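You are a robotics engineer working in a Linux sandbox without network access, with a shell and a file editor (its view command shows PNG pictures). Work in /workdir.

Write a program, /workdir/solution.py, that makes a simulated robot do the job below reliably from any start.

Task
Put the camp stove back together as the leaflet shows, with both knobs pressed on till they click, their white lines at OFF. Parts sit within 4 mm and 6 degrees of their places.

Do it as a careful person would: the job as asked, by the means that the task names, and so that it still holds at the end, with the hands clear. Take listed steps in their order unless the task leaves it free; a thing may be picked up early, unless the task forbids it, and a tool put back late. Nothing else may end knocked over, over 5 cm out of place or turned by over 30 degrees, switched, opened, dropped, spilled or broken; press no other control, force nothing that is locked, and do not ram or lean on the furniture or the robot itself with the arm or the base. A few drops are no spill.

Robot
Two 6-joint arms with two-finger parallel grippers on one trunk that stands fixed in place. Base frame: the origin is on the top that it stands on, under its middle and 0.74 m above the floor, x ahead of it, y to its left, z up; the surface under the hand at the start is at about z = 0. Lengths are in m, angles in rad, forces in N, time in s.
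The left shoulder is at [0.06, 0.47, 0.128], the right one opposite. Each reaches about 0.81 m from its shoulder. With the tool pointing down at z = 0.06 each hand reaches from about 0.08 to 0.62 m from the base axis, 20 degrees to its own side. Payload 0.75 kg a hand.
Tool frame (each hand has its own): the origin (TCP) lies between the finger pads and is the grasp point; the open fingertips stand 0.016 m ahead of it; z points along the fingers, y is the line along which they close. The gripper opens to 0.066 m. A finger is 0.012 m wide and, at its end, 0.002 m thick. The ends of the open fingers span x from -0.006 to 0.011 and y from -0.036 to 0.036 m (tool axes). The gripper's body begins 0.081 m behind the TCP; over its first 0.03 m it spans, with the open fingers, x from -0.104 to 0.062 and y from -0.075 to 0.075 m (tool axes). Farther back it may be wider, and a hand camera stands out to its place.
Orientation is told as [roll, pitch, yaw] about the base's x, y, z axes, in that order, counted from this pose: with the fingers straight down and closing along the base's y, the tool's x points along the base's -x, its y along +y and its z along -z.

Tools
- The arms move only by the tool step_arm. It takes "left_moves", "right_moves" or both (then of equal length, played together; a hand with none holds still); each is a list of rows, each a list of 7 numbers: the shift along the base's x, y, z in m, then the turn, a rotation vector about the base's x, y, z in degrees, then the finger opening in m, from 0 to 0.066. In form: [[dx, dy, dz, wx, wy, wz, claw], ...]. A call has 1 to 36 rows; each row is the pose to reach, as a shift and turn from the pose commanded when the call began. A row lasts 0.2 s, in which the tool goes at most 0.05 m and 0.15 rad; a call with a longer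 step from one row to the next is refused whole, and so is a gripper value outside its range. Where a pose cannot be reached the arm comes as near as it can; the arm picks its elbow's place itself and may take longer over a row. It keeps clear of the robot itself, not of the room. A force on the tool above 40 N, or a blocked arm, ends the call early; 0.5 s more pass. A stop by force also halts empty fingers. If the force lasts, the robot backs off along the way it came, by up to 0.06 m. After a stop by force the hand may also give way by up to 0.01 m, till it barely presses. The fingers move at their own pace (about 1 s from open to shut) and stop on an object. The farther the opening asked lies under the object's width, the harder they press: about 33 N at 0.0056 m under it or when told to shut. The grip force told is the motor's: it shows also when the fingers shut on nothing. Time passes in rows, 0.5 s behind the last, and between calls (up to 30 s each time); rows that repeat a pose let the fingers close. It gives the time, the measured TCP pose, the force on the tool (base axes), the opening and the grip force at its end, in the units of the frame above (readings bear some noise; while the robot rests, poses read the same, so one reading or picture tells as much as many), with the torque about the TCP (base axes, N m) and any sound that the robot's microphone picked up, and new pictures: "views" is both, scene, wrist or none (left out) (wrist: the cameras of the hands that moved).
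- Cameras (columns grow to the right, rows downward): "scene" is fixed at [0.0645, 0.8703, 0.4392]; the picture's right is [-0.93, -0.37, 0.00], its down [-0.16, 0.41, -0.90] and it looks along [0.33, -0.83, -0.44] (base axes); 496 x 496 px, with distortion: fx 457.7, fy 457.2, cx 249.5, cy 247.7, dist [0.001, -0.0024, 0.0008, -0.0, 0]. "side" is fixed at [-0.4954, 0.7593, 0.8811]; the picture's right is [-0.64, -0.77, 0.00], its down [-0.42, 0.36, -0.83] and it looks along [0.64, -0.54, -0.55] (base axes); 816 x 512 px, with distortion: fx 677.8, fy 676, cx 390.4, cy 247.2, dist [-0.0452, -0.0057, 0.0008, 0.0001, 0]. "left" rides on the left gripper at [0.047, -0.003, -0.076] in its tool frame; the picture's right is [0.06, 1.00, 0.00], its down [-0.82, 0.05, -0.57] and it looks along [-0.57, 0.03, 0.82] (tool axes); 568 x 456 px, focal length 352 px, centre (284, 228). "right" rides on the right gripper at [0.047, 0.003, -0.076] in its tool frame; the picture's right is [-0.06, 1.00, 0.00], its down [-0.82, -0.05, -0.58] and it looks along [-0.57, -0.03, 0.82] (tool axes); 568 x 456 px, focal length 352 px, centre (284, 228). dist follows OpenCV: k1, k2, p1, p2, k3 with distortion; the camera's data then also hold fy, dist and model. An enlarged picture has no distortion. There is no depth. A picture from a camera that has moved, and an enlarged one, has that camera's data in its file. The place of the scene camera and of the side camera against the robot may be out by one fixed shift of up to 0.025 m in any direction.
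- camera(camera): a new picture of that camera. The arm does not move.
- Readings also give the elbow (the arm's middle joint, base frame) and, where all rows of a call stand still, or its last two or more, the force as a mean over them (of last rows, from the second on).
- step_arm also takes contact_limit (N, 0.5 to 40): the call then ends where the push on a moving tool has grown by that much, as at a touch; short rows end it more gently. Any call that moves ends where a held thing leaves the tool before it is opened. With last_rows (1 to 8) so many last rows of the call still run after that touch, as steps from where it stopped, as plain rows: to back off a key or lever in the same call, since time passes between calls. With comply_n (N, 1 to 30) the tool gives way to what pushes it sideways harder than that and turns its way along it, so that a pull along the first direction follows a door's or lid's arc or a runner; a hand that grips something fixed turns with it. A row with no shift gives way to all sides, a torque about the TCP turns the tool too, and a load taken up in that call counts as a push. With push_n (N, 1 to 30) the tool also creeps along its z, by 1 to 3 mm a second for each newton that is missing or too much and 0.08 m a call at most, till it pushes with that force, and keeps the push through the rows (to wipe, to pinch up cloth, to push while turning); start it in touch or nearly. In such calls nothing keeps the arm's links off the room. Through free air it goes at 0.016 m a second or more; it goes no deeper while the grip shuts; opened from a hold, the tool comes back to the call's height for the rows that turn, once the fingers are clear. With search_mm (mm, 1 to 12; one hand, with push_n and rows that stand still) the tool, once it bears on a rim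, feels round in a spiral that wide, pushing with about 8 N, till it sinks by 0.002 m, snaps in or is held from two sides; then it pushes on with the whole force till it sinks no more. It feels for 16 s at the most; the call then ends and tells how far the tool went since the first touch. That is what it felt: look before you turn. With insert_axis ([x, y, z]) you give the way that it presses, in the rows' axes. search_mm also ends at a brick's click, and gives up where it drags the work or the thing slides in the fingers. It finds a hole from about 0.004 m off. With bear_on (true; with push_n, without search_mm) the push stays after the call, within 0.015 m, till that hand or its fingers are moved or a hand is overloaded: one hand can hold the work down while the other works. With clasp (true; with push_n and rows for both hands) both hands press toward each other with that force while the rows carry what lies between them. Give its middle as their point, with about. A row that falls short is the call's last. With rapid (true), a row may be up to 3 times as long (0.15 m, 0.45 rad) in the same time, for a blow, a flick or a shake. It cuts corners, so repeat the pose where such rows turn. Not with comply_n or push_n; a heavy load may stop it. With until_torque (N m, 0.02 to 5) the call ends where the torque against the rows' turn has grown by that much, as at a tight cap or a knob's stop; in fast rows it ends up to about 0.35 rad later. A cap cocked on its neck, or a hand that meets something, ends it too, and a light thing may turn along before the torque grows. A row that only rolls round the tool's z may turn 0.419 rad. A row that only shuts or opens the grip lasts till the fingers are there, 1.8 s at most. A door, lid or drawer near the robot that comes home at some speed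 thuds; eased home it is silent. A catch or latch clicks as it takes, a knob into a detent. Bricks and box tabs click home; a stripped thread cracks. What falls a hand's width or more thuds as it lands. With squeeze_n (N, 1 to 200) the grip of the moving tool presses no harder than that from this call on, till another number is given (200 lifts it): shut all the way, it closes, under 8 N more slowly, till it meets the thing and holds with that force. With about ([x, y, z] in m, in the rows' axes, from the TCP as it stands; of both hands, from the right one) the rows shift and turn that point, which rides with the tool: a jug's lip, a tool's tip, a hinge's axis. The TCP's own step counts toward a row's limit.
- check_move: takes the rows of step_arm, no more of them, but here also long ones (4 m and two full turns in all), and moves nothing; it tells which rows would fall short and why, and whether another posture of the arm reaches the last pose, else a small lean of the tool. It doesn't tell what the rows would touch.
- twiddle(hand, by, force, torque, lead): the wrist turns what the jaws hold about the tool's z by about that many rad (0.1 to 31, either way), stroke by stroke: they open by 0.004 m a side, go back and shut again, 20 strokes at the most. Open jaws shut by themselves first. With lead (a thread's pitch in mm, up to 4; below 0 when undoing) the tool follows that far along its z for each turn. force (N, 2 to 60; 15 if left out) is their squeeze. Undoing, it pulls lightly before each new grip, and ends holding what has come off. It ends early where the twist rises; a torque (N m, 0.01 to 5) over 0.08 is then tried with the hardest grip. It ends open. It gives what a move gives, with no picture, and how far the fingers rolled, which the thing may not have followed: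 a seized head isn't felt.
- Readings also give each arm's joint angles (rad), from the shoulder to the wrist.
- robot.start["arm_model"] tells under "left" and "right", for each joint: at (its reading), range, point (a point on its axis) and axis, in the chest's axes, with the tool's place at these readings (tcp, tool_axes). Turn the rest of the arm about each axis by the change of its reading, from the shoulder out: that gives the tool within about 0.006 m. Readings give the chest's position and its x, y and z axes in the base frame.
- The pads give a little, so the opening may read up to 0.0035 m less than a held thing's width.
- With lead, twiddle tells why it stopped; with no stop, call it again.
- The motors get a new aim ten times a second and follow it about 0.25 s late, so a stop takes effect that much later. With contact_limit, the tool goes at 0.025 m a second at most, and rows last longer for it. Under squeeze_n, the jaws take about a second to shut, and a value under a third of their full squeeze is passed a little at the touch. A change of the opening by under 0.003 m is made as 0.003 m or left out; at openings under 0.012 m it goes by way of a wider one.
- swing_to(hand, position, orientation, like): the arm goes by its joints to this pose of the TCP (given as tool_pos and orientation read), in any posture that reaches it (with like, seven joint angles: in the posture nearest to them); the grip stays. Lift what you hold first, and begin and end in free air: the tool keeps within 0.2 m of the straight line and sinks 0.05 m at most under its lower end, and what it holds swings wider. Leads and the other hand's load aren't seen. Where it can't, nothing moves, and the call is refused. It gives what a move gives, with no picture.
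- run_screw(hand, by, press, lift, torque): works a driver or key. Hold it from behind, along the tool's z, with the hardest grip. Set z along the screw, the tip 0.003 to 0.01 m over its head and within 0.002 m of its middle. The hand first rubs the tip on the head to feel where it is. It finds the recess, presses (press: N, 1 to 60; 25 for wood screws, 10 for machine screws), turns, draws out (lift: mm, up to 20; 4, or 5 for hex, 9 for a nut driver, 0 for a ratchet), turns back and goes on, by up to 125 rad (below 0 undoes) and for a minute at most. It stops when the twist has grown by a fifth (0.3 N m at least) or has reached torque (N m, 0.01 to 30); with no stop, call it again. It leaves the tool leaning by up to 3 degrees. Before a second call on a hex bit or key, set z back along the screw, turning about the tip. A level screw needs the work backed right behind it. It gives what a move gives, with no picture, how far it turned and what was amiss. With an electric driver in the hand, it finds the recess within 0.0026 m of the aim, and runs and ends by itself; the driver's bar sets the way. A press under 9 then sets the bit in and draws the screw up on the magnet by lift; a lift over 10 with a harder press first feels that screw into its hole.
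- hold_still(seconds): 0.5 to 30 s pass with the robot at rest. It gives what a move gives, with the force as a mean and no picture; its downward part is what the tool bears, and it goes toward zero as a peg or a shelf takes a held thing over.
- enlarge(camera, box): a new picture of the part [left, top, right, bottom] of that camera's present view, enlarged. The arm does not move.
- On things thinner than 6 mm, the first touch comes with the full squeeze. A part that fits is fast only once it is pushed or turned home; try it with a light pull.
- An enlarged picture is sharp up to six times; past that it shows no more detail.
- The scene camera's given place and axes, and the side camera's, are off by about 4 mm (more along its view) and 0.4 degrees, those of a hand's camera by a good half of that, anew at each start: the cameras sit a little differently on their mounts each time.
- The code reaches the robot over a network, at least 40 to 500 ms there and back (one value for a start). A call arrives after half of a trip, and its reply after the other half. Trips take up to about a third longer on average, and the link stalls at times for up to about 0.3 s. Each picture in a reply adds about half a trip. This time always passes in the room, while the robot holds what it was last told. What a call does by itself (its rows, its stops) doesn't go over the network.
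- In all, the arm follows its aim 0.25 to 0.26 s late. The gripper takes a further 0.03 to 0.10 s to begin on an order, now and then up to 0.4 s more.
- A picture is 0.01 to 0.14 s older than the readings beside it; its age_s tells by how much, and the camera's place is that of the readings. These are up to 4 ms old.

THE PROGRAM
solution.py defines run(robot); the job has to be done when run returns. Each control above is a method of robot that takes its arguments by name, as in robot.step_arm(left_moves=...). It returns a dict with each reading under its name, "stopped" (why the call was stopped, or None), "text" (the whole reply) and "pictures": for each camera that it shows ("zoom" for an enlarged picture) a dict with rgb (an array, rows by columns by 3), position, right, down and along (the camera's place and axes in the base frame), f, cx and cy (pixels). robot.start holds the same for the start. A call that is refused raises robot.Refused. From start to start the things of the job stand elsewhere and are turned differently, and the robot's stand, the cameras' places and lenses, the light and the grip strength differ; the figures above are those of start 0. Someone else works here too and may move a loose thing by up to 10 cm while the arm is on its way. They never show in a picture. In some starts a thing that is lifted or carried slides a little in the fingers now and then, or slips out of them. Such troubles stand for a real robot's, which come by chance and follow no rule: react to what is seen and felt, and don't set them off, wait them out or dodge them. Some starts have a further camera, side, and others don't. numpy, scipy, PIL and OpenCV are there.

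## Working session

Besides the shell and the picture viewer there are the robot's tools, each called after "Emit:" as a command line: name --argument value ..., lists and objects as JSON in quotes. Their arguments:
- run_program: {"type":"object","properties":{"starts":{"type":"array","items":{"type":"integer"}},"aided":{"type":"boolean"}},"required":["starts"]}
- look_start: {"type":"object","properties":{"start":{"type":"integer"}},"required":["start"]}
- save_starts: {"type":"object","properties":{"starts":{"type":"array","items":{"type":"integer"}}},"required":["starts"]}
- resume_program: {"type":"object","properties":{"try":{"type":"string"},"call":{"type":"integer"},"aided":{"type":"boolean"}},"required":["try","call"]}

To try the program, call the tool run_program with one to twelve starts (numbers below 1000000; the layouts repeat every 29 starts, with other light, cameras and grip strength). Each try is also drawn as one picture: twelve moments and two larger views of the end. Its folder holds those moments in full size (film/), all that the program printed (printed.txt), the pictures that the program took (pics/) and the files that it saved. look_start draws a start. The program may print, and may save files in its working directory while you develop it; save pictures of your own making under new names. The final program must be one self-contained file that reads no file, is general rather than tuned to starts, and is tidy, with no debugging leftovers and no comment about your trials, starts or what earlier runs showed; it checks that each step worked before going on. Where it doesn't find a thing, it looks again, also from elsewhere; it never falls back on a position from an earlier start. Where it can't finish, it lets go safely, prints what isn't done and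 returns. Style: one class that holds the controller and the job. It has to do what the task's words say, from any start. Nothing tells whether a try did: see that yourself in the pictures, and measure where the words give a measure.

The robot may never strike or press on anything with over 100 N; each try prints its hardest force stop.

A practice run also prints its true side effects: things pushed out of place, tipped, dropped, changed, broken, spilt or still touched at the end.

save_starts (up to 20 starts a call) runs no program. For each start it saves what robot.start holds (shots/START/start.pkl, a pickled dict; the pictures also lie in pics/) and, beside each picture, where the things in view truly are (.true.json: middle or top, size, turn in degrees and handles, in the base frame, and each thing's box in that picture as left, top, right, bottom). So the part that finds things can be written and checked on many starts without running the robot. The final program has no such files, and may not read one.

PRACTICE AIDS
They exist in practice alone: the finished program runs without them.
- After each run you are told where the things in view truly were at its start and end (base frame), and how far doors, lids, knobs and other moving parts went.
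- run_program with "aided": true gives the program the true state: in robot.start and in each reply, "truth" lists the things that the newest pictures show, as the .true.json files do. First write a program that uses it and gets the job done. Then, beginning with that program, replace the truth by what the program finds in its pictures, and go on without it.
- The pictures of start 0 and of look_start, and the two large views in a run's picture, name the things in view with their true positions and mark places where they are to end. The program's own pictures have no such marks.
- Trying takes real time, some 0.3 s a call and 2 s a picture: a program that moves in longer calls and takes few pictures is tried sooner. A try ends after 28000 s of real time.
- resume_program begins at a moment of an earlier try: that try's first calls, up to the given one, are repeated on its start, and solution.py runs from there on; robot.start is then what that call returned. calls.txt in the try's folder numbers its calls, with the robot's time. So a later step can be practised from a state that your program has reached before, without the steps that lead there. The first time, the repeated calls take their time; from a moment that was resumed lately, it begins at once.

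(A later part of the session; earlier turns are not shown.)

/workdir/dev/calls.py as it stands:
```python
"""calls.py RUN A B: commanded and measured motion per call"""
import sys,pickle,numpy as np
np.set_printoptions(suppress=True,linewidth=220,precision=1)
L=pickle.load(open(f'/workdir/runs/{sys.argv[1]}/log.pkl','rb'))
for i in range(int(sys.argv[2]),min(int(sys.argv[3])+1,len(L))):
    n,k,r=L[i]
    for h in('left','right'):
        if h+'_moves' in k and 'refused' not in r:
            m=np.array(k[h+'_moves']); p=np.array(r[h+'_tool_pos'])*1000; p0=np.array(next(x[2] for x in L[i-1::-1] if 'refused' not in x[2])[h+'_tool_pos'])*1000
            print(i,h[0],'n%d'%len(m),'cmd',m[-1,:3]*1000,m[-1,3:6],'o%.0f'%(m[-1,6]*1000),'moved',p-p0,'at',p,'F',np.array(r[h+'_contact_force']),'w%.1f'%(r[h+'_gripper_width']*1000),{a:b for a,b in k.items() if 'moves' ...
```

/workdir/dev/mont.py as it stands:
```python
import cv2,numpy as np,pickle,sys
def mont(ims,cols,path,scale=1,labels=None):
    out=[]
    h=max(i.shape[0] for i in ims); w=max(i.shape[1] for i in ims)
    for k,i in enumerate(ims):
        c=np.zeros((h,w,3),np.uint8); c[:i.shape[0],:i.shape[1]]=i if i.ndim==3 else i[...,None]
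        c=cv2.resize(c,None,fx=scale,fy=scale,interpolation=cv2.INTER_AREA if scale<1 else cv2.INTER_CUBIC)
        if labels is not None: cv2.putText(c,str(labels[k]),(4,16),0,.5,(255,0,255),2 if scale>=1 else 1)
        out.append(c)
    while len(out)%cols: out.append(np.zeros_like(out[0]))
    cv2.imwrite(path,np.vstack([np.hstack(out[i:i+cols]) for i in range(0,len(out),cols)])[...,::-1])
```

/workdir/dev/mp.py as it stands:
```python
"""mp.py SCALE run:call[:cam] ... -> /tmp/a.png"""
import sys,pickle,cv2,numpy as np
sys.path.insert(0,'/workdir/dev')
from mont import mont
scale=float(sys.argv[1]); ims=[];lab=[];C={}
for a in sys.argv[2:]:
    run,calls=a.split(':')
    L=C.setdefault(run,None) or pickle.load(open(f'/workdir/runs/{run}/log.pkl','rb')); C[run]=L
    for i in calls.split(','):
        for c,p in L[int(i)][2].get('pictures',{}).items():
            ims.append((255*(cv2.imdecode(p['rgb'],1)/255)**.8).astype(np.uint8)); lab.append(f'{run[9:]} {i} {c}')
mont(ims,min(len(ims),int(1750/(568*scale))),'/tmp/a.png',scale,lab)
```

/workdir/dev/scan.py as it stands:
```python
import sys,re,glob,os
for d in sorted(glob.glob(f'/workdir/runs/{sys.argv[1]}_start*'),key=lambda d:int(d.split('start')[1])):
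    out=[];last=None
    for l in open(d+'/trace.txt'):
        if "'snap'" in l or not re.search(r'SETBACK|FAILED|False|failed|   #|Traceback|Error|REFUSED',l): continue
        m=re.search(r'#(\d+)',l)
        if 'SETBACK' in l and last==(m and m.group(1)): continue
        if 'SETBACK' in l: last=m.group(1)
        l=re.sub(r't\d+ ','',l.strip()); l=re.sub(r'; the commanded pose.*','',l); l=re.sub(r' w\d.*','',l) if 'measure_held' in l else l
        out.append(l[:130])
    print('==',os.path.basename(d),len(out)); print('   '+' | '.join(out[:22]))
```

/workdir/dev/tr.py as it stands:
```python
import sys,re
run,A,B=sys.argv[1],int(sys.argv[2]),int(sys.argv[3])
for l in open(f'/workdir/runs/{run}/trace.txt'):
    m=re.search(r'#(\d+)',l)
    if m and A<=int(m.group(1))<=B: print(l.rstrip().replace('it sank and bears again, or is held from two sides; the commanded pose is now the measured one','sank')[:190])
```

Emit:
run_program --starts '[34,37,44,30,54,55,56,38,51,40]'

```text
start 34: the program ran to its end; ended at 733 s after 477 calls; force stops 0; side effects: none; picture: runs/024_start34/film.png
truly, at the start (base frame, m): steel drip ring middle [0.339, 0.263, 0.017], turned 14.0 degrees; grey burner base middle [0.257, 0.397, 0.018], turned -143.0 degrees; brass flame ring middle [0.367, 0.413, 0.019], turned -89.0 degrees; black burner disc middle [0.447, 0.415, 0.018], turned -89.0 degrees; black pan support middle [0.505, 0.286, 0.042], turned -89.0 degrees; green wind shield middle [0.616, 0.329, 0.056], turned 1.0 degrees; steel drip ring middle [0.329, -0.359, 0.017], turned -89.0 degrees; grey burner base middle [0.242, -0.477, 0.015], turned -60.0 degrees; brass flame ring middle [0.366, -0.493, 0.019], turned -89.0 degrees; black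 burner disc middle [0.446, -0.492, 0.018], turned -89.0 degrees; black pan support middle [0.499, -0.361, 0.042], turned -89.0 degrees; green wind shield middle [0.612, -0.399, 0.056], turned 1.0 degrees; red gas knob middle [0.554, 0.437, 0.021], turned -130.0 degrees; red gas knob middle [0.518, -0.537, 0.018], turned 86.0 degrees; green camp stove middle [0.374, -0.039, 0.048], turned -90.0 degrees; stove leaflet middle [0.639, -0.039, 0.133], turned -90.0 degrees
truly, at the end (base frame, m): steel drip ring middle [0.401, 0.059, 0.069], turned -11.0 degrees; grey burner base middle [0.402, 0.059, 0.08], turned -162.0 degrees; brass flame ring middle [0.402, 0.059, 0.092], turned -117.0 degrees; black burner disc middle [0.403, 0.06, 0.102], turned -137.0 degrees; black pan support middle [0.401, 0.06, 0.094], turned -180.0 degrees; green wind shield middle [0.395, 0.155, 0.108], turned 90.0 degrees; steel drip ring middle [0.402, -0.138, 0.069], turned -56.0 degrees; grey burner base middle [0.401, -0.137, 0.08], turned -13.0 degrees; brass flame ring middle [0.401, -0.137, 0.092], turned -33.0 degrees; black burner disc middle [0.401, -0.136, 0.102], turned -103.0 degrees; black pan support middle [0.401, -0.138, 0.094], turned -90.0 degrees; green wind shield middle [0.395, -0.233, 0.108], turned -90.0 degrees; red gas knob middle [0.279, 0.059, 0.073], turned -90.0 degrees; red gas knob middle [0.279, -0.137, 0.073], turned -90.0 degrees; right stove parts board middle [0.439, -0.403, 0.017], turned -89.0 degrees; left stove parts board middle [0.446, 0.325, 0.017], turned -88.0 degrees
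The stove is assembled.

start 37: the program ran to its end; ended at 529 s after 434 calls; force stops 0; side effects: none; picture: runs/024_start37/film.png
truly, at the start (base frame, m): steel drip ring middle [0.287, 0.349, 0.017], turned -113.0 degrees; grey burner base middle [0.226, 0.492, 0.018], turned -54.0 degrees; brass flame ring middle [0.337, 0.474, 0.019], turned -86.0 degrees; black burner disc middle [0.417, 0.48, 0.018], turned -86.0 degrees; black pan support middle [0.482, 0.354, 0.042], turned -86.0 degrees; green wind shield middle [0.59, 0.403, 0.056], turned 4.0 degrees; steel drip ring middle [0.314, -0.309, 0.017], turned -90.0 degrees; grey burner base middle [0.171, -0.262, 0.01], turned 61.0 degrees; brass flame ring middle [0.239, -0.483, 0.014], turned 165.0 degrees; black burner disc middle [0.429, -0.444, 0.018], turned -90.0 degrees; black pan support middle [0.484, -0.314, 0.042], turned -90.0 degrees; green wind shield middle [0.596, -0.354, 0.056], turned 0.0 degrees; red gas knob middle [0.497, 0.486, 0.021], turned -86.0 degrees; red gas knob middle [0.549, -0.467, 0.021], turned -40.0 degrees; green camp stove middle [0.374, 0.011, 0.048], turned -90.0 degrees; left stove parts board middle [0.419, 0.39, 0.017], turned -86.0 degrees
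truly, at the end (base frame, m): steel drip ring middle [0.403, 0.11, 0.069], turned -146.0 degrees; grey burner base middle [0.402, 0.11, 0.08], turned -111.0 degrees; brass flame ring middle [0.402, 0.111, 0.092], turned -130.0 degrees; black burner disc middle [0.402, 0.111, 0.102], turned -135.0 degrees; black pan support middle [0.402, 0.11, 0.094], turned 180.0 degrees; green wind shield middle [0.394, 0.204, 0.108], turned 90.0 degrees; steel drip ring middle [0.403, -0.087, 0.069], turned -58.0 degrees; grey burner base middle [0.402, -0.087, 0.08], turned 110.0 degrees; brass flame ring middle [0.402, -0.087, 0.092], turned -105.0 degrees; black burner disc middle [0.401, -0.087, 0.102], turned -110.0 degrees; black pan support middle [0.402, -0.088, 0.094], turned 0.0 degrees; green wind shield middle [0.395, -0.184, 0.108], turned -90.0 degrees; red gas knob middle [0.279, 0.109, 0.073], turned -90.0 degrees; red gas knob middle [0.279, -0.087, 0.073], turned -89.0 degrees; right stove parts board middle [0.429, -0.353, 0.017], turned -90.0 degrees; left stove parts board middle [0.421, 0.39, 0.017], turned -86.0 degrees
The stove is assembled.

start 44: the program ran to its end; ended at 695 s after 490 calls; force stops 1, the hardest at 64 N; side effects: none; picture: runs/024_start44/film.png
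truly, at the start (base frame, m): steel drip ring middle [0.261, 0.244, 0.017], turned -16.0 degrees; grey burner base middle [0.213, 0.367, 0.014], turned -164.0 degrees; brass flame ring middle [0.345, 0.365, 0.019], turned -91.0 degrees; black burner disc middle [0.425, 0.364, 0.018], turned -91.0 degrees; black pan support middle [0.478, 0.233, 0.042], turned -91.0 degrees; green wind shield middle [0.59, 0.271, 0.056], turned -1.0 degrees; steel drip ring middle [0.335, -0.405, 0.017], turned -93.0 degrees; grey burner base middle [0.255, -0.517, 0.018], turned 127.0 degrees; brass flame ring middle [0.363, -0.542, 0.019], turned -93.0 degrees; black burner disc middle [0.437, -0.592, 0.012], turned 19.0 degrees; black pan support middle [0.504, -0.42, 0.042], turned -93.0 degrees; green wind shield middle [0.614, -0.465, 0.056], turned -3.0 degrees; red gas knob middle [0.554, 0.366, 0.021], turned 17.0 degrees; red gas knob middle [0.558, -0.594, 0.019], turned -167.0 degrees; green camp stove middle [0.374, -0.089, 0.048], turned -90.0 degrees; left stove parts board middle [0.418, 0.274, 0.017], turned -91.0 degrees
truly, at the end (base frame, m): steel drip ring middle [0.402, 0.01, 0.069], turned -45.0 degrees; grey burner base middle [0.402, 0.009, 0.08], turned -44.0 degrees; brass flame ring middle [0.402, 0.009, 0.092], turned -134.0 degrees; black burner disc middle [0.402, 0.009, 0.102], turned -89.0 degrees; black pan support middle [0.403, 0.008, 0.094], turned 180.0 degrees; green wind shield middle [0.394, 0.103, 0.108], turned 90.0 degrees; steel drip ring middle [0.402, -0.188, 0.069], turned -68.0 degrees; grey burner base middle [0.402, -0.187, 0.08], turned -168.0 degrees; brass flame ring middle [0.401, -0.187, 0.092], turned -30.0 degrees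; black burner disc middle [0.402, -0.187, 0.102], turned -12.0 degrees; black pan support middle [0.403, -0.186, 0.094], turned -90.0 degrees; green wind shield middle [0.395, -0.283, 0.108], turned -90.0 degrees; red gas knob middle [0.279, 0.009, 0.073], turned -90.0 degrees; red gas knob middle [0.279, -0.187, 0.073], turned -90.0 degrees; left stove parts board middle [0.418, 0.274, 0.017], turned -91.0 degrees; right stove parts board middle [0.445, -0.456, 0.017], turned -93.0 degrees
The stove is assembled.

start 30: the program ran to its end; ended at 724 s after 452 calls; force stops 0; side effects: none; picture: runs/024_start30/film.png
truly, at the start (base frame, m): steel drip ring middle [0.314, 0.29, 0.017], turned -89.0 degrees; grey burner base middle [0.158, 0.328, 0.01], turned -146.0 degrees; brass flame ring middle [0.346, 0.426, 0.019], turned -89.0 degrees; black burner disc middle [0.426, 0.428, 0.018], turned -89.0 degrees; black pan support middle [0.484, 0.299, 0.042], turned -89.0 degrees; green wind shield middle [0.595, 0.341, 0.056], turned 1.0 degrees; steel drip ring middle [0.33, -0.353, 0.017], turned -91.0 degrees; grey burner base middle [0.225, -0.467, 0.014], turned 125.0 degrees; brass flame ring middle [0.363, -0.489, 0.019], turned -91.0 degrees; black burner disc middle [0.443, -0.489, 0.018], turned -91.0 degrees; black pan support middle [0.5, -0.36, 0.042], turned -91.0 degrees; green wind shield middle [0.611, -0.401, 0.056], turned -1.0 degrees; red gas knob middle [0.523, 0.415, 0.021], turned 66.0 degrees; red gas knob middle [0.523, -0.49, 0.021], turned -91.0 degrees; green camp stove middle [0.374, -0.039, 0.048], turned -90.0 degrees; stove leaflet middle [0.63, -0.043, 0.133], turned -92.0 degrees
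truly, at the end (base frame, m): steel drip ring middle [0.403, 0.059, 0.069], turned -103.0 degrees; grey burner base middle [0.402, 0.06, 0.08], turned -128.0 degrees; brass flame ring middle [0.402, 0.059, 0.092], turned -120.0 degrees; black burner disc middle [0.401, 0.059, 0.102], turned -81.0 degrees; black pan support middle [0.401, 0.059, 0.094], turned -180.0 degrees; green wind shield middle [0.393, 0.155, 0.108], turned 90.0 degrees; steel drip ring middle [0.402, -0.138, 0.069], turned -72.0 degrees; grey burner base middle [0.402, -0.137, 0.08], turned 178.0 degrees; brass flame ring middle [0.402, -0.138, 0.092], turned -42.0 degrees; black burner disc middle [0.403, -0.138, 0.102], turned -41.0 degrees; black pan support middle [0.402, -0.138, 0.094], turned -90.0 degrees; green wind shield middle [0.393, -0.232, 0.108], turned -90.0 degrees; red gas knob middle [0.279, 0.059, 0.073], turned -90.0 degrees; red gas knob middle [0.279, -0.137, 0.073], turned -90.0 degrees; left stove parts board middle [0.423, 0.338, 0.017], turned -89.0 degrees; right stove parts board middle [0.44, -0.399, 0.017], turned -91.0 degrees
The stove is assembled.

start 54: the program ran to its end; ended at 672 s after 513 calls; force stops 0; side effects: none; picture: runs/024_start54/film.png
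truly, at the start (base frame, m): steel drip ring middle [0.336, 0.318, 0.017], turned 107.0 degrees; grey burner base middle [0.168, 0.369, 0.01], turned -43.0 degrees; brass flame ring middle [0.286, 0.482, 0.017], turned -137.0 degrees; black burner disc middle [0.428, 0.463, 0.018], turned -88.0 degrees; black pan support middle [0.504, 0.326, 0.042], turned -82.0 degrees; green wind shield middle [0.598, 0.38, 0.056], turned 2.0 degrees; steel drip ring middle [0.314, -0.309, 0.017], turned -90.0 degrees; grey burner base middle [0.214, -0.414, 0.014], turned 56.0 degrees; brass flame ring middle [0.307, -0.455, 0.017], turned -46.0 degrees; black burner disc middle [0.429, -0.444, 0.018], turned -90.0 degrees; black pan support middle [0.484, -0.314, 0.042], turned -90.0 degrees; green wind shield middle [0.596, -0.354, 0.056], turned 0.0 degrees; red gas knob middle [0.508, 0.466, 0.021], turned -88.0 degrees; red gas knob middle [0.544, -0.491, 0.017], turned -143.0 degrees; green camp stove middle [0.374, 0.011, 0.048], turned -90.0 degrees; stove leaflet middle [0.631, 0.01, 0.133], turned -89.0 degrees
truly, at the end (base frame, m): steel drip ring middle [0.401, 0.109, 0.069], turned 84.0 degrees; grey burner base middle [0.402, 0.109, 0.08], turned -49.0 degrees; brass flame ring middle [0.402, 0.109, 0.092], turned 180.0 degrees; black burner disc middle [0.401, 0.109, 0.102], turned -136.0 degrees; black pan support middle [0.401, 0.11, 0.094], turned -180.0 degrees; green wind shield middle [0.395, 0.205, 0.108], turned 90.0 degrees; steel drip ring middle [0.402, -0.087, 0.069], turned -72.0 degrees; grey burner base middle [0.402, -0.087, 0.08], turned 155.0 degrees; brass flame ring middle [0.401, -0.087, 0.092], turned -11.0 degrees; black burner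 disc middle [0.401, -0.087, 0.102], turned -94.0 degrees; black pan support middle [0.401, -0.087, 0.094], turned 0.0 degrees; green wind shield middle [0.393, -0.183, 0.108], turned -90.0 degrees; red gas knob middle [0.279, 0.109, 0.073], turned -91.0 degrees; red gas knob middle [0.279, -0.087, 0.073], turned -89.0 degrees; left stove parts board middle [0.426, 0.373, 0.017], turned -88.0 degrees; right stove parts board middle [0.425, -0.354, 0.017], turned -90.0 degrees
The stove is assembled.

start 55: the program ran to its end; ended at 595 s after 472 calls; force stops 0; side effects: none; picture: runs/024_start55/film.png
truly, at the start (base frame, m): steel drip ring middle [0.268, 0.337, 0.017], turned -26.0 degrees; grey burner base middle [0.242, 0.467, 0.018], turned -23.0 degrees; brass flame ring middle [0.344, 0.464, 0.019], turned -92.0 degrees; black burner disc middle [0.424, 0.462, 0.018], turned -92.0 degrees; black pan support middle [0.476, 0.331, 0.042], turned -92.0 degrees; green wind shield middle [0.589, 0.368, 0.056], turned -2.0 degrees; steel drip ring middle [0.343, -0.285, 0.017], turned 0.0 degrees; grey burner base middle [0.107, -0.307, 0.01], turned -79.0 degrees; brass flame ring middle [0.269, -0.472, 0.017], turned 146.0 degrees; black burner disc middle [0.444, -0.443, 0.018], turned -89.0 degrees; black pan support middle [0.497, -0.312, 0.042], turned -89.0 degrees; green wind shield middle [0.609, -0.35, 0.056], turned 1.0 degrees; red gas knob middle [0.532, 0.459, 0.021], turned 74.0 degrees; red gas knob middle [0.557, -0.461, 0.021], turned 48.0 degrees; green camp stove middle [0.374, 0.011, 0.048], turned -90.0 degrees; stove leaflet middle [0.623, 0.005, 0.133], turned -91.0 degrees
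truly, at the end (base frame, m): steel drip ring middle [0.402, 0.11, 0.069], turned -46.0 degrees; grey burner base middle [0.402, 0.11, 0.08], turned -69.0 degrees; brass flame ring middle [0.401, 0.109, 0.092], turned -130.0 degrees; black burner disc middle [0.401, 0.11, 0.102], turned -76.0 degrees; black pan support middle [0.401, 0.109, 0.094], turned 180.0 degrees; green wind shield middle [0.394, 0.206, 0.108], turned 90.0 degrees; steel drip ring middle [0.401, -0.087, 0.069], turned 33.0 degrees; grey burner base middle [0.402, -0.087, 0.08], turned -12.0 degrees; brass flame ring middle [0.402, -0.087, 0.092], turned -167.0 degrees; black burner disc middle [0.402, -0.087, 0.102], turned -44.0 degrees; black pan support middle [0.402, -0.088, 0.094], turned 0.0 degrees; green wind shield middle [0.394, -0.184, 0.108], turned -90.0 degrees; red gas knob middle [0.279, 0.109, 0.073], turned -91.0 degrees; red gas knob middle [0.279, -0.087, 0.073], turned -90.0 degrees; left stove parts board middle [0.418, 0.372, 0.017], turned -92.0 degrees; right stove parts board middle [0.438, -0.353, 0.017], turned -89.0 degrees
The stove is assembled.

start 56: the program ran to its end; ended at 753 s after 476 calls; force stops 0; side effects: none; picture: runs/024_start56/film.png
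truly, at the start (base frame, m): steel drip ring middle [0.276, 0.271, 0.017], turned -9.0 degrees; grey burner base middle [0.247, 0.405, 0.018], turned 34.0 degrees; brass flame ring middle [0.356, 0.419, 0.019], turned -92.0 degrees; black burner disc middle [0.436, 0.417, 0.018], turned -92.0 degrees; black pan support middle [0.487, 0.285, 0.042], turned -92.0 degrees; green wind shield middle [0.6, 0.321, 0.056], turned -2.0 degrees; steel drip ring middle [0.321, -0.356, 0.017], turned -90.0 degrees; grey burner base middle [0.13, -0.258, 0.01], turned -129.0 degrees; brass flame ring middle [0.357, -0.491, 0.019], turned -90.0 degrees; black burner disc middle [0.492, -0.498, 0.016], turned 120.0 degrees; black pan support middle [0.491, -0.36, 0.042], turned -90.0 degrees; green wind shield middle [0.604, -0.399, 0.056], turned 0.0 degrees; red gas knob middle [0.516, 0.414, 0.021], turned -92.0 degrees; red gas knob middle [0.576, -0.538, 0.017], turned -128.0 degrees; green camp stove middle [0.374, -0.039, 0.048], turned -90.0 degrees; left stove parts board middle [0.428, 0.327, 0.017], turned -92.0 degrees
truly, at the end (base frame, m): steel drip ring middle [0.402, 0.059, 0.069], turned -30.0 degrees; grey burner base middle [0.402, 0.06, 0.08], turned 9.0 degrees; brass flame ring middle [0.401, 0.06, 0.092], turned -120.0 degrees; black burner disc middle [0.401, 0.06, 0.102], turned -92.0 degrees; black pan support middle [0.402, 0.06, 0.094], turned 180.0 degrees; green wind shield middle [0.395, 0.155, 0.108], turned 90.0 degrees; steel drip ring middle [0.403, -0.137, 0.069], turned -72.0 degrees; grey burner base middle [0.402, -0.137, 0.08], turned -150.0 degrees; brass flame ring middle [0.401, -0.137, 0.092], turned -45.0 degrees; black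 burner disc middle [0.402, -0.138, 0.102], turned -118.0 degrees; black pan support middle [0.401, -0.137, 0.094], turned -90.0 degrees; green wind shield middle [0.393, -0.235, 0.108], turned -90.0 degrees; red gas knob middle [0.279, 0.059, 0.073], turned -90.0 degrees; red gas knob middle [0.279, -0.137, 0.073], turned -89.0 degrees; left stove parts board middle [0.43, 0.327, 0.017], turned -92.0 degrees; right stove parts board middle [0.435, -0.401, 0.017], turned -90.0 degrees
The stove is assembled.

start 38: the program ran to its end; ended at 699 s after 513 calls; force stops 0; side effects: none; picture: runs/024_start38/film.png
truly, at the start (base frame, m): steel drip ring middle [0.29, 0.282, 0.017], turned 168.0 degrees; grey burner base middle [0.208, 0.437, 0.015], turned -13.0 degrees; brass flame ring middle [0.335, 0.412, 0.019], turned -89.0 degrees; black burner disc middle [0.415, 0.413, 0.018], turned -89.0 degrees; black pan support middle [0.473, 0.284, 0.042], turned -89.0 degrees; green wind shield middle [0.584, 0.326, 0.056], turned 1.0 degrees; steel drip ring middle [0.327, -0.376, 0.017], turned -87.0 degrees; grey burner base middle [0.222, -0.381, 0.01], turned 83.0 degrees; brass flame ring middle [0.369, -0.509, 0.019], turned -87.0 degrees; black burner disc middle [0.449, -0.505, 0.018], turned -87.0 degrees; black pan support middle [0.497, -0.372, 0.042], turned -87.0 degrees; green wind shield middle [0.611, -0.407, 0.056], turned 3.0 degrees; red gas knob middle [0.518, 0.398, 0.021], turned 38.0 degrees; red gas knob middle [0.567, -0.541, 0.018], turned 53.0 degrees; green camp stove middle [0.374, -0.039, 0.048], turned -90.0 degrees; left stove parts board middle [0.412, 0.323, 0.017], turned -89.0 degrees
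truly, at the end (base frame, m): steel drip ring middle [0.401, 0.059, 0.069], turned 151.0 degrees; grey burner base middle [0.402, 0.06, 0.08], turned -133.0 degrees; brass flame ring middle [0.402, 0.059, 0.092], turned -117.0 degrees; black burner disc middle [0.401, 0.06, 0.102], turned -81.0 degrees; black pan support middle [0.402, 0.06, 0.094], turned -180.0 degrees; green wind shield middle [0.394, 0.155, 0.108], turned 90.0 degrees; steel drip ring middle [0.401, -0.137, 0.069], turned -56.0 degrees; grey burner base middle [0.403, -0.137, 0.08], turned 107.0 degrees; brass flame ring middle [0.402, -0.137, 0.092], turned -32.0 degrees; black burner disc middle [0.401, -0.137, 0.102], turned 34.0 degrees; black pan support middle [0.401, -0.137, 0.094], turned -90.0 degrees; green wind shield middle [0.395, -0.232, 0.108], turned -90.0 degrees; red gas knob middle [0.279, 0.059, 0.073], turned -90.0 degrees; red gas knob middle [0.279, -0.137, 0.073], turned -88.0 degrees; left stove parts board middle [0.418, 0.323, 0.017], turned -89.0 degrees; right stove parts board middle [0.441, -0.415, 0.017], turned -87.0 degrees
The stove is assembled.

start 51: the program ran to its end; ended at 566 s after 450 calls; force stops 0; side effects: none; picture: runs/024_start51/film.png
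truly, at the start (base frame, m): steel drip ring middle [0.325, 0.282, 0.017], turned -88.0 degrees; grey burner base middle [0.175, 0.38, 0.01], turned -161.0 degrees; brass flame ring middle [0.356, 0.418, 0.019], turned -88.0 degrees; black burner disc middle [0.435, 0.42, 0.018], turned -88.0 degrees; black pan support middle [0.494, 0.292, 0.042], turned -88.0 degrees; green wind shield middle [0.605, 0.335, 0.056], turned 2.0 degrees; steel drip ring middle [0.318, -0.367, 0.017], turned -86.0 degrees; grey burner base middle [0.17, -0.326, 0.01], turned 176.0 degrees; brass flame ring middle [0.363, -0.499, 0.019], turned -86.0 degrees; black burner disc middle [0.443, -0.494, 0.018], turned -86.0 degrees; black pan support middle [0.488, -0.36, 0.042], turned -86.0 degrees; green wind shield middle [0.603, -0.392, 0.056], turned 4.0 degrees; red gas knob middle [0.515, 0.422, 0.021], turned -88.0 degrees; red gas knob middle [0.538, -0.528, 0.019], turned -1.0 degrees; green camp stove middle [0.374, -0.039, 0.048], turned -90.0 degrees; stove leaflet middle [0.623, -0.04, 0.133], turned -91.0 degrees
truly, at the end (base frame, m): steel drip ring middle [0.402, 0.06, 0.069], turned -101.0 degrees; grey burner base middle [0.401, 0.06, 0.08], turned 107.0 degrees; brass flame ring middle [0.401, 0.059, 0.092], turned -128.0 degrees; black burner disc middle [0.401, 0.059, 0.102], turned -79.0 degrees; black pan support middle [0.402, 0.06, 0.094], turned -180.0 degrees; green wind shield middle [0.395, 0.155, 0.108], turned 90.0 degrees; steel drip ring middle [0.401, -0.136, 0.069], turned -74.0 degrees; grey burner base middle [0.401, -0.137, 0.08], turned -179.0 degrees; brass flame ring middle [0.401, -0.136, 0.092], turned -41.0 degrees; black burner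 disc middle [0.401, -0.136, 0.102], turned 30.0 degrees; black pan support middle [0.401, -0.138, 0.094], turned -90.0 degrees; green wind shield middle [0.394, -0.233, 0.108], turned -90.0 degrees; red gas knob middle [0.279, 0.059, 0.073], turned -90.0 degrees; left stove parts board middle [0.437, 0.33, 0.017], turned -88.0 degrees; right stove parts board middle [0.431, -0.404, 0.017], turned -86.0 degrees; green camp stove middle [0.374, -0.039, 0.048], turned -90.0 degrees
The stove is assembled.

start 40: the program ran to its end; ended at 581 s after 483 calls; force stops 0; side effects: none; picture: runs/024_start40/film.png
truly, at the start (base frame, m): steel drip ring middle [0.248, 0.322, 0.017], turned -134.0 degrees; grey burner base middle [0.206, 0.486, 0.018], turned 19.0 degrees; brass flame ring middle [0.311, 0.469, 0.019], turned -91.0 degrees; black burner disc middle [0.391, 0.467, 0.018], turned -91.0 degrees; black pan support middle [0.454, 0.322, 0.042], turned 168.0 degrees; green wind shield middle [0.556, 0.374, 0.056], turned -1.0 degrees; steel drip ring middle [0.264, -0.309, 0.017], turned -90.0 degrees; grey burner base middle [0.064, -0.334, 0.01], turned 91.0 degrees; brass flame ring middle [0.245, -0.472, 0.017], turned 111.0 degrees; black burner disc middle [0.379, -0.444, 0.018], turned -90.0 degrees; black pan support middle [0.434, -0.314, 0.042], turned -90.0 degrees; green wind shield middle [0.546, -0.354, 0.056], turned 0.0 degrees; red gas knob middle [0.471, 0.466, 0.021], turned -91.0 degrees; red gas knob middle [0.488, -0.439, 0.021], turned 109.0 degrees; green camp stove middle [0.324, 0.011, 0.048], turned -90.0 degrees; left stove parts board middle [0.384, 0.377, 0.017], turned -91.0 degrees
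truly, at the end (base frame, m): steel drip ring middle [0.351, 0.11, 0.069], turned -161.0 degrees; grey burner base middle [0.352, 0.109, 0.08], turned -14.0 degrees; brass flame ring middle [0.351, 0.11, 0.092], turned -138.0 degrees; black burner disc middle [0.351, 0.11, 0.102], turned -148.0 degrees; black pan support middle [0.351, 0.109, 0.094], turned 90.0 degrees; green wind shield middle [0.345, 0.205, 0.108], turned 90.0 degrees; steel drip ring middle [0.352, -0.086, 0.069], turned -79.0 degrees; grey burner base middle [0.352, -0.087, 0.08], turned 0.0 degrees; brass flame ring middle [0.351, -0.087, 0.092], turned 158.0 degrees; black burner disc middle [0.351, -0.086, 0.102], turned -103.0 degrees; black pan support middle [0.353, -0.086, 0.094], turned 0.0 degrees; green wind shield middle [0.343, -0.184, 0.108], turned -90.0 degrees; red gas knob middle [0.229, 0.109, 0.073], turned -90.0 degrees; red gas knob middle [0.229, -0.087, 0.073], turned -92.0 degrees; right stove parts board middle [0.381, -0.354, 0.017], turned -90.0 degrees; left stove parts board middle [0.391, 0.377, 0.017], turned -91.0 degrees
The stove is assembled.
```

```bash
cd /workdir; python dev/scan.py 024; grep -A22 -m1 'plan right knob' runs/024_start51/trace.txt | cut -c1-200 | tail -14;  grep 'placed' runs/024_start51/trace.txt | tail -4
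```

```text
== 024_start30 0
   
== 024_start34 0
   
== 024_start37 1
   #40 measure_held False seen+ m0.20
== 024_start38 3
   #36 measure_held False seen+ m0.21 | #257 insert FAILED | #317 refit SETBACK it is not where it was
== 024_start40 2
   #26 step_arm stopped in row 5 (left hand): the held thing left the tool | #26 place SETBACK it slipped out of the fingers
== 024_start44 6
   #77 step_arm stopped in row 1 (left hand): the force on the tool passed its limit at 64 N (the readings are from after the stop) | #77 approach SETBACK stopped in row 1 (left hand): the force on the tool passed its limit at 64 N (the readings are from after the | #91 pick SETBACK the fingers missed it | #99 refit SETBACK it is not where it was | #398 step_arm stopped in row 4 (left hand): the held thing left the tool | #398 pick SETBACK it slipped out of the fingers
== 024_start51 2
   #56 step_arm stopped in row 5 (right hand): the held thing left the tool | #56 place SETBACK it slipped out of the fingers
== 024_start54 3
   #39 insert FAILED | #391 insert FAILED | #439 insert FAILED
== 024_start55 1
   #96 insert FAILED
== 024_start56 4
   #79 step_arm stopped in row 3 (left hand): the held thing left the tool | #79 pick SETBACK it slipped out of the fingers | #189 step_arm stopped in row 1 (right hand): the held thing left the tool | #189 place SETBACK it slipped out of the fingers
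   #360 step_arm stopped in row 8 (right hand): it sank and bears again, or is held from two sides; the commanded pose is now the measured one {'the right tool went since the first touch': [-0.0015, -
#364 placed rot[-0.3 -0.1  0.3] pos[ 0.3 -0.4  0.5] 0.78
#365 t464 install DONE right knob
#367 t467 inspect [597.1 339.5   5.7] tilt 0 head 92
#367 t467 plan left wind shield w3 lean -10 pick -88 place 0
#370 t472 refit m0.74 [604.2 336.2   2.9] tilt 4 head 92
#377 t478 approach short -2.2 aside 0.7
#381 t487 measure_held True seen++ m0.85 w2.3 rot[ 0. 10.  0.] pos[-19.3   0.  -82.4] off rot[ 2.7  1.  -0.2] pos[-4.3  4.7 61.7]
#387 t492 approach short -0.1 aside 0.8
#388 t493 measure_held True seen++ m0.89 w2.3 rot[0.  9.8 0. ] pos[-19.    0.  -82.9] off rot[-0.3 -0.2  0.1] pos[-0.4 -0.1 44.4]
#390 t495 approach short -0.1 aside 0.7
#393 t498 measure_held True seen++ m0.85 w2.3 rot[ 0.  10.1  0. ] pos[-19.3   0.  -83. ] off rot[-0.5  0.   0. ] pos[-0.9  0.8 27.5]
#399 t503 approach short 0.6 aside 0.3
#402 t506 measure_held True seen-+ m0.72 w2.3 rot[0.  9.8 0. ] pos[-18.8   0.  -83.7] off rot[ 0.5  0.4 -0.3] pos[ 1.2 -1.  -1.9]
#337 placed rot[ 0.3  0.4 -0.3] pos[ 0.3  0.4 -0.9] 0.79
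#364 placed rot[-0.3 -0.1  0.3] pos[ 0.3 -0.4  0.5] 0.78
#406 placed rot[ 0.  -0.1  0. ] pos[1.6 0.  0.2] 0.66
#448 placed rot[ 0.  -0.1  0. ] pos[ 1.   0.  -2.4] 0.86
```

View /workdir/runs/024_start51/film.png

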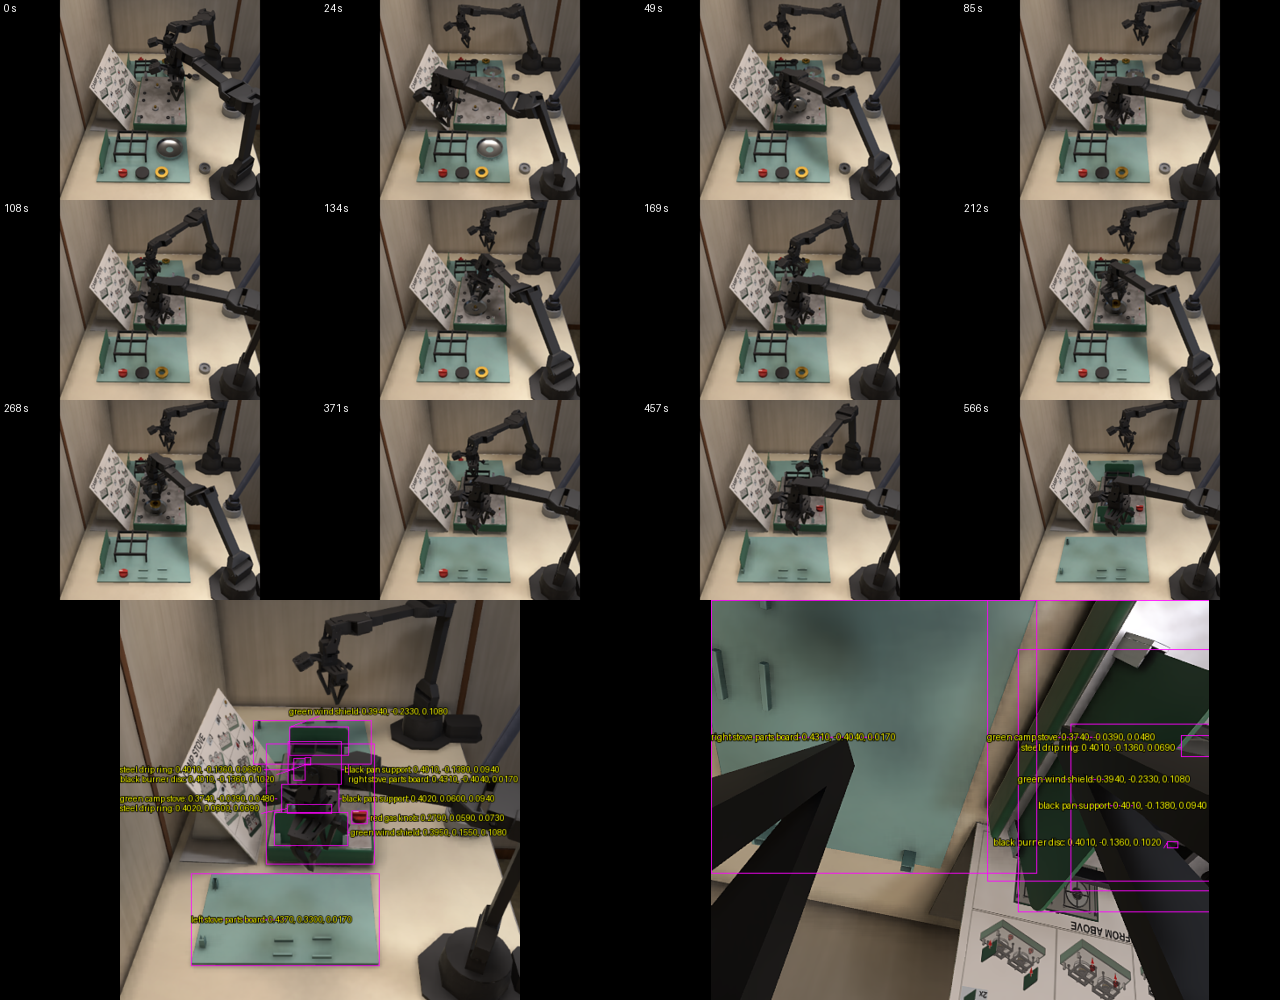

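```bash
cd /workdir; python dev/tr.py 024_start44 66 125 | cut -c1-220; python dev/calls.py 024_start44 68 100 | cut -c1-200; python dev/mp.py 0.75 024_start44:71,73,83,85,97,99
```

```text
#67 placed rot[ 0.1 -0.3 -0. ] pos[-0.5 -0.5 -0.7] 0.7
#68 t103 install DONE right drip ring
#68 t103 plan left burner base w48 lean 10 pick -13 place 75
#70 t106 inspect [206.  373.    7.8] tilt 67 head 1
#70 t106 plan left burner base w48 lean -60 pick 0 place -60 REST tip 30
#72 t110 refit m0.55 [210.1 373.2  -4.8] tilt 77 head 1
   #77 step_arm stopped in row 1 (left hand): the force on the tool passed its limit at 64 N (the readings are from after the stop); the commanded pose is now the measured one {'stopped in r
#77 approach SETBACK stopped in row 1 (left hand): the force on the tool passed its limit at 64 N (the readings are from after the stop); the commanded pose is now the measured one
#77 pick SETBACK stopped in row 1 (left hand): the force on the tool passed its limit at 64 N (the readings are from after the stop); the commanded pose is now the measured one
#81 t120 plan left burner base w48 lean -60 pick 0 place -60 REST tip 30
#83 t122 inspect [207.8 383.3  -0.2] tilt 91 head 30
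#83 t122 plan left burner base w48 lean -75 pick -0 place -60 REST tip 45
#85 t126 refit m0.54 [207.8 382.2  -0.6] tilt 85 head 30
#90 t131 approach short 0.7 aside 0.5
#91 pick SETBACK the fingers missed it
#95 t138 plan left burner base w48 lean -75 pick -0 place -60 REST tip 45
#97 t141 inspect [208.4 368.5  -3.7] tilt 83 head 117
#97 t141 plan left burner base w48 lean -75 pick -1 place -60 REST tip 45
#99 refit SETBACK it is not where it was
#99 pick SETBACK it is not where it was
#105 t153 search left burner base [163.4 328.2  -1.4] tilt 1 head -4
#105 t153 plan left burner base w48 lean 10 pick -49 place 75
#107 t157 inspect [163.6 328.   -1. ] tilt 1 head -4
#107 t157 plan left burner base w48 lean 10 pick -50 place 75
#109 t160 refit m0.74 [163.5 327.6  -1.1] tilt 1 head -4
#113 t164 approach short -0.2 aside 0.5
#117 t174 measure_held True seen+ m0.75 w47.2 rot[ -0.1 -10.1  -0. ] pos[ -0.9   0.1 -23.8] off rot[ 1.5 -1.8  0.5] pos[ 0.9  2.6 41.5]
#121 t178 approach short 0.4 aside 0.1
#122 t179 measure_held True seen+ m0.82 w47.2 rot[ 0.  -9.6  0. ] pos[ -1.1   0.1 -23.8] off rot[ 0.1  0.7 -0.1] pos[-0.2  0.1 22.5]
68 r n5 cmd [ -63.9 -113.1   43.2] [-0.3  0.3 -7.8] o66 moved [ -58.8 -109.    54.9] at [ 370.5 -344.9  208.9] F [8.7 4.2 2.2] w66.0  
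69 l n6 cmd [-160.1   20.6 -121.1] [ 3.4 -0.1  9.8] o66 moved [-159.2   21.3 -116.8] at [205.6 357.4 100.5] F [ 5.6 -3.5  0.9] w66.0  
70 l n1 cmd [0. 0. 0.] [-0.  0.  0.] o66 moved [-1.2  0.4 -0.5] at [204.4 357.8 100. ] F [ 5.6 -3.1  1.6] w66.0 {'views': 'wrist'} 
71 l n3 cmd [ 24.2  -1.1 -21.7] [-2.4 11.5 13.5] o66 moved [ 20.9   0.1 -20.7] at [225.3 357.9  79.3] F [-5.2  3.  -1.7] w66.0  
72 l n1 cmd [0. 0. 0.] [0. 0. 0.] o66 moved [0.5 0.2 0.1] at [225.8 358.1  79.4] F [-6.2  2.  -1.8] w66.0 {'views': 'wrist'} 
73 l n2 cmd [ 12.6   3.6 -27.1] [-0.8  8.4  0.3] o66 moved [ 11.9   3.3 -26.6] at [237.7 361.4  52.8] F [-7.   1.5 -1. ] w66.0  
74 l n1 cmd [ -7.9  -0.7 -22.5] [ 1.5  2.3 -0.7] o66 moved [ -3.4  -1.7 -19. ] at [234.3 359.7  33.8] F [1.8 0.1 3.6] w66.0  
75 l n1 cmd [-2.8  0.9 -7.7] [-0.2 -2.2  0.9] o66 moved [-3.   0.5 -7.3] at [231.3 360.2  26.5] F [ 4.8 -0.4 16.2] w65.3  
76 l n1 cmd [-1.5  1.1 -5.9] [ 0.  -0.8  0.1] o66 moved [-0.1 -0.3 -1. ] at [231.2 359.9  25.5] F [ 0.   4.8 38.1] w64.7  
77 l n1 cmd [-2.6  2.  -7.3] [0.8 0.6 0.6] o66 moved [0.3 0.3 0.3] at [231.5 360.2  25.8] F [-0.3  3.9 10.1] w65.3  
78 l n1 cmd [0. 0. 0.] [-0. -0.  0.] o66 moved [0.1 0.1 0.1] at [231.6 360.3  25.9] F [0.  1.6 5.3] w65.3  
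79 l n3 cmd [13.1 -0.7 40.8] [-0.6 -1.2 -0.2] o66 moved [ 9.2 -0.9 34.6] at [240.8 359.4  60.5] F [-0.9  0.  -5.1] w66.0  
80 l n2 cmd [-1.6  0.2 40.4] [-0.3  0.1 -0.5] o66 moved [-0.3  0.5 39.4] at [240.5 359.9  99.9] F [ 0.5  0.  -6.2] w66.0  
81 r n2 cmd [ 0.7 -0.6  2.3] [-0.1  0.2 -1.4] o66 moved [-1.1 -0.7  2. ] at [ 367.4 -347.   210.2] F [-6.9 -2.4 -5.4] w66.0  
82 l n2 cmd [10.3 -0.9 -2.7] [1.3 3.4 0. ] o66 moved [10.5 -1.3  2.1] at [251.  358.8 102.8] F [-6.9  1.6 -1.8] w66.0  
83 l n1 cmd [0. 0. 0.] [ 0. -0. -0.] o66 moved [ 0.3  0.  -0.1] at [251.3 358.8 102.7] F [-6.2  1.7 -1.7] w66.0 {'views': 'wrist'} 
84 l n3 cmd [-16.4  12.3 -40.7] [-1.3 -1.7  0.2] o66 moved [-12.6  11.5 -38.5] at [238.7 370.3  64.2] F [ 3.5 -1.   2.2] w66.0  
85 l n1 cmd [ 0. -0.  0.] [ 0. -0.  0.] o66 moved [-0.7  0.3 -0.7] at [238.  370.6  63.5] F [ 3.9 -1.9  1.7] w66.0 {'views': 'wrist'} 
86 l n1 cmd [ -7.8  -1.1 -14.4] [-0.3 -8.1  0.5] o66 moved [ -7.7  -1.1 -15. ] at [230.3 369.5  48.5] F [ 6.4 -2.4 -1.8] w66.0  
87 l n1 cmd [ -5.8   2.3 -17.3] [1.  0.1 0.3] o66 moved [ -4.2   1.1 -13.3] at [226.1 370.6  35.2] F [ 1.4 -0.5  3.7] w66.0  
88 l n1 cmd [ 2.1 -1.  -6.5] [0.2 1.8 0.7] o66 moved [-3.6  1.3 -9.3] at [222.5 371.9  25.9] F [-6.1  2.6  0.2] w66.0  
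89 l n1 cmd [ 2.1 -1.1 -3.5] [ 0.1 -0.4 -0.8] o66 moved [ 3.4 -1.5 -3.4] at [225.9 370.4  22.5] F [-3.8  2.2  2.5] w66.0  
90 l n1 cmd [-3.1  1.3 -4.1] [ 0.4  0.7 -0. ] o66 moved [-1.   0.4 -2.7] at [224.9 370.8  19.8] F [-0.7  1.4  2.9] w66.0  
91 l n1 cmd [0. 0. 0.] [-0.  0.  0.] o0 moved [-0.2 -0.2 -1. ] at [224.7 370.6  18.8] F [-0.7 -1.5  1.6] w0.0  
92 l n1 cmd [ 0.  0. -0.] [-0.  0. -0.] o15 moved [-0.2  0.2 -0.2] at [224.5 370.8  18.6] F [0.  1.5 0.9] w14.9  
93 l n3 cmd [10.4 -2.  44.5] [-1.2 -1.6  0.2] o15 moved [ 7.8 -0.4 38.2] at [232.3 370.4  56.8] F [-0.7 -0.8 -6.3] w14.9  
94 l n2 cmd [-1.7 -0.  40.4] [-0.2  0.2  0.1] o66 moved [-1.1 -0.4 39.5] at [231.2 370.   96.3] F [ 1.1  0.3 -5.4] w66.0  
95 r n2 cmd [ 4.8  2.  -0.1] [-0.1 -0.6  0.4] o66 moved [ 2.1  1.3 -1.2] at [ 371.  -346.   210.3] F [-6.2 -3.  -2.5] w66.0  
96 l n2 cmd [ 5.9 -0.7  7.7] [-0.2  0.7 -1.6] o66 moved [ 5.7 -0.6 11.1] at [237.4 369.  108.3] F [-4.9  0.3 -3.7] w66.0  
97 l n1 cmd [0. 0. 0.] [-0.  0.  0.] o66 moved [ 0.3 -0.1  0.2] at [237.7 368.9 108.5] F [-4.7  1.2 -2.6] w66.0 {'views': 'wrist'} 
98 l n3 cmd [-13.   -9.5 -50.7] [-2.5  0.3  0.9] o66 moved [ -9.3 -10.8 -45.6] at [228.4 358.1  62.9] F [1.8 0.4 4. ] w66.0  
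99 l n1 cmd [ 0. -0.  0.] [-0. -0.  0.] o66 moved [-0.2  0.  -0.5] at [228.2 358.1  62.4] F [0.5 0.5 4.3] w66.0 {'views': 'wrist'} 
100 l n1 cmd [0. 0. 0.] [0. 0. 0.] o66 moved [ 0.2  0.1 -0.2] at [228.4 358.2  62.2] F [0.6 0.5 4.3] w66.0  
```

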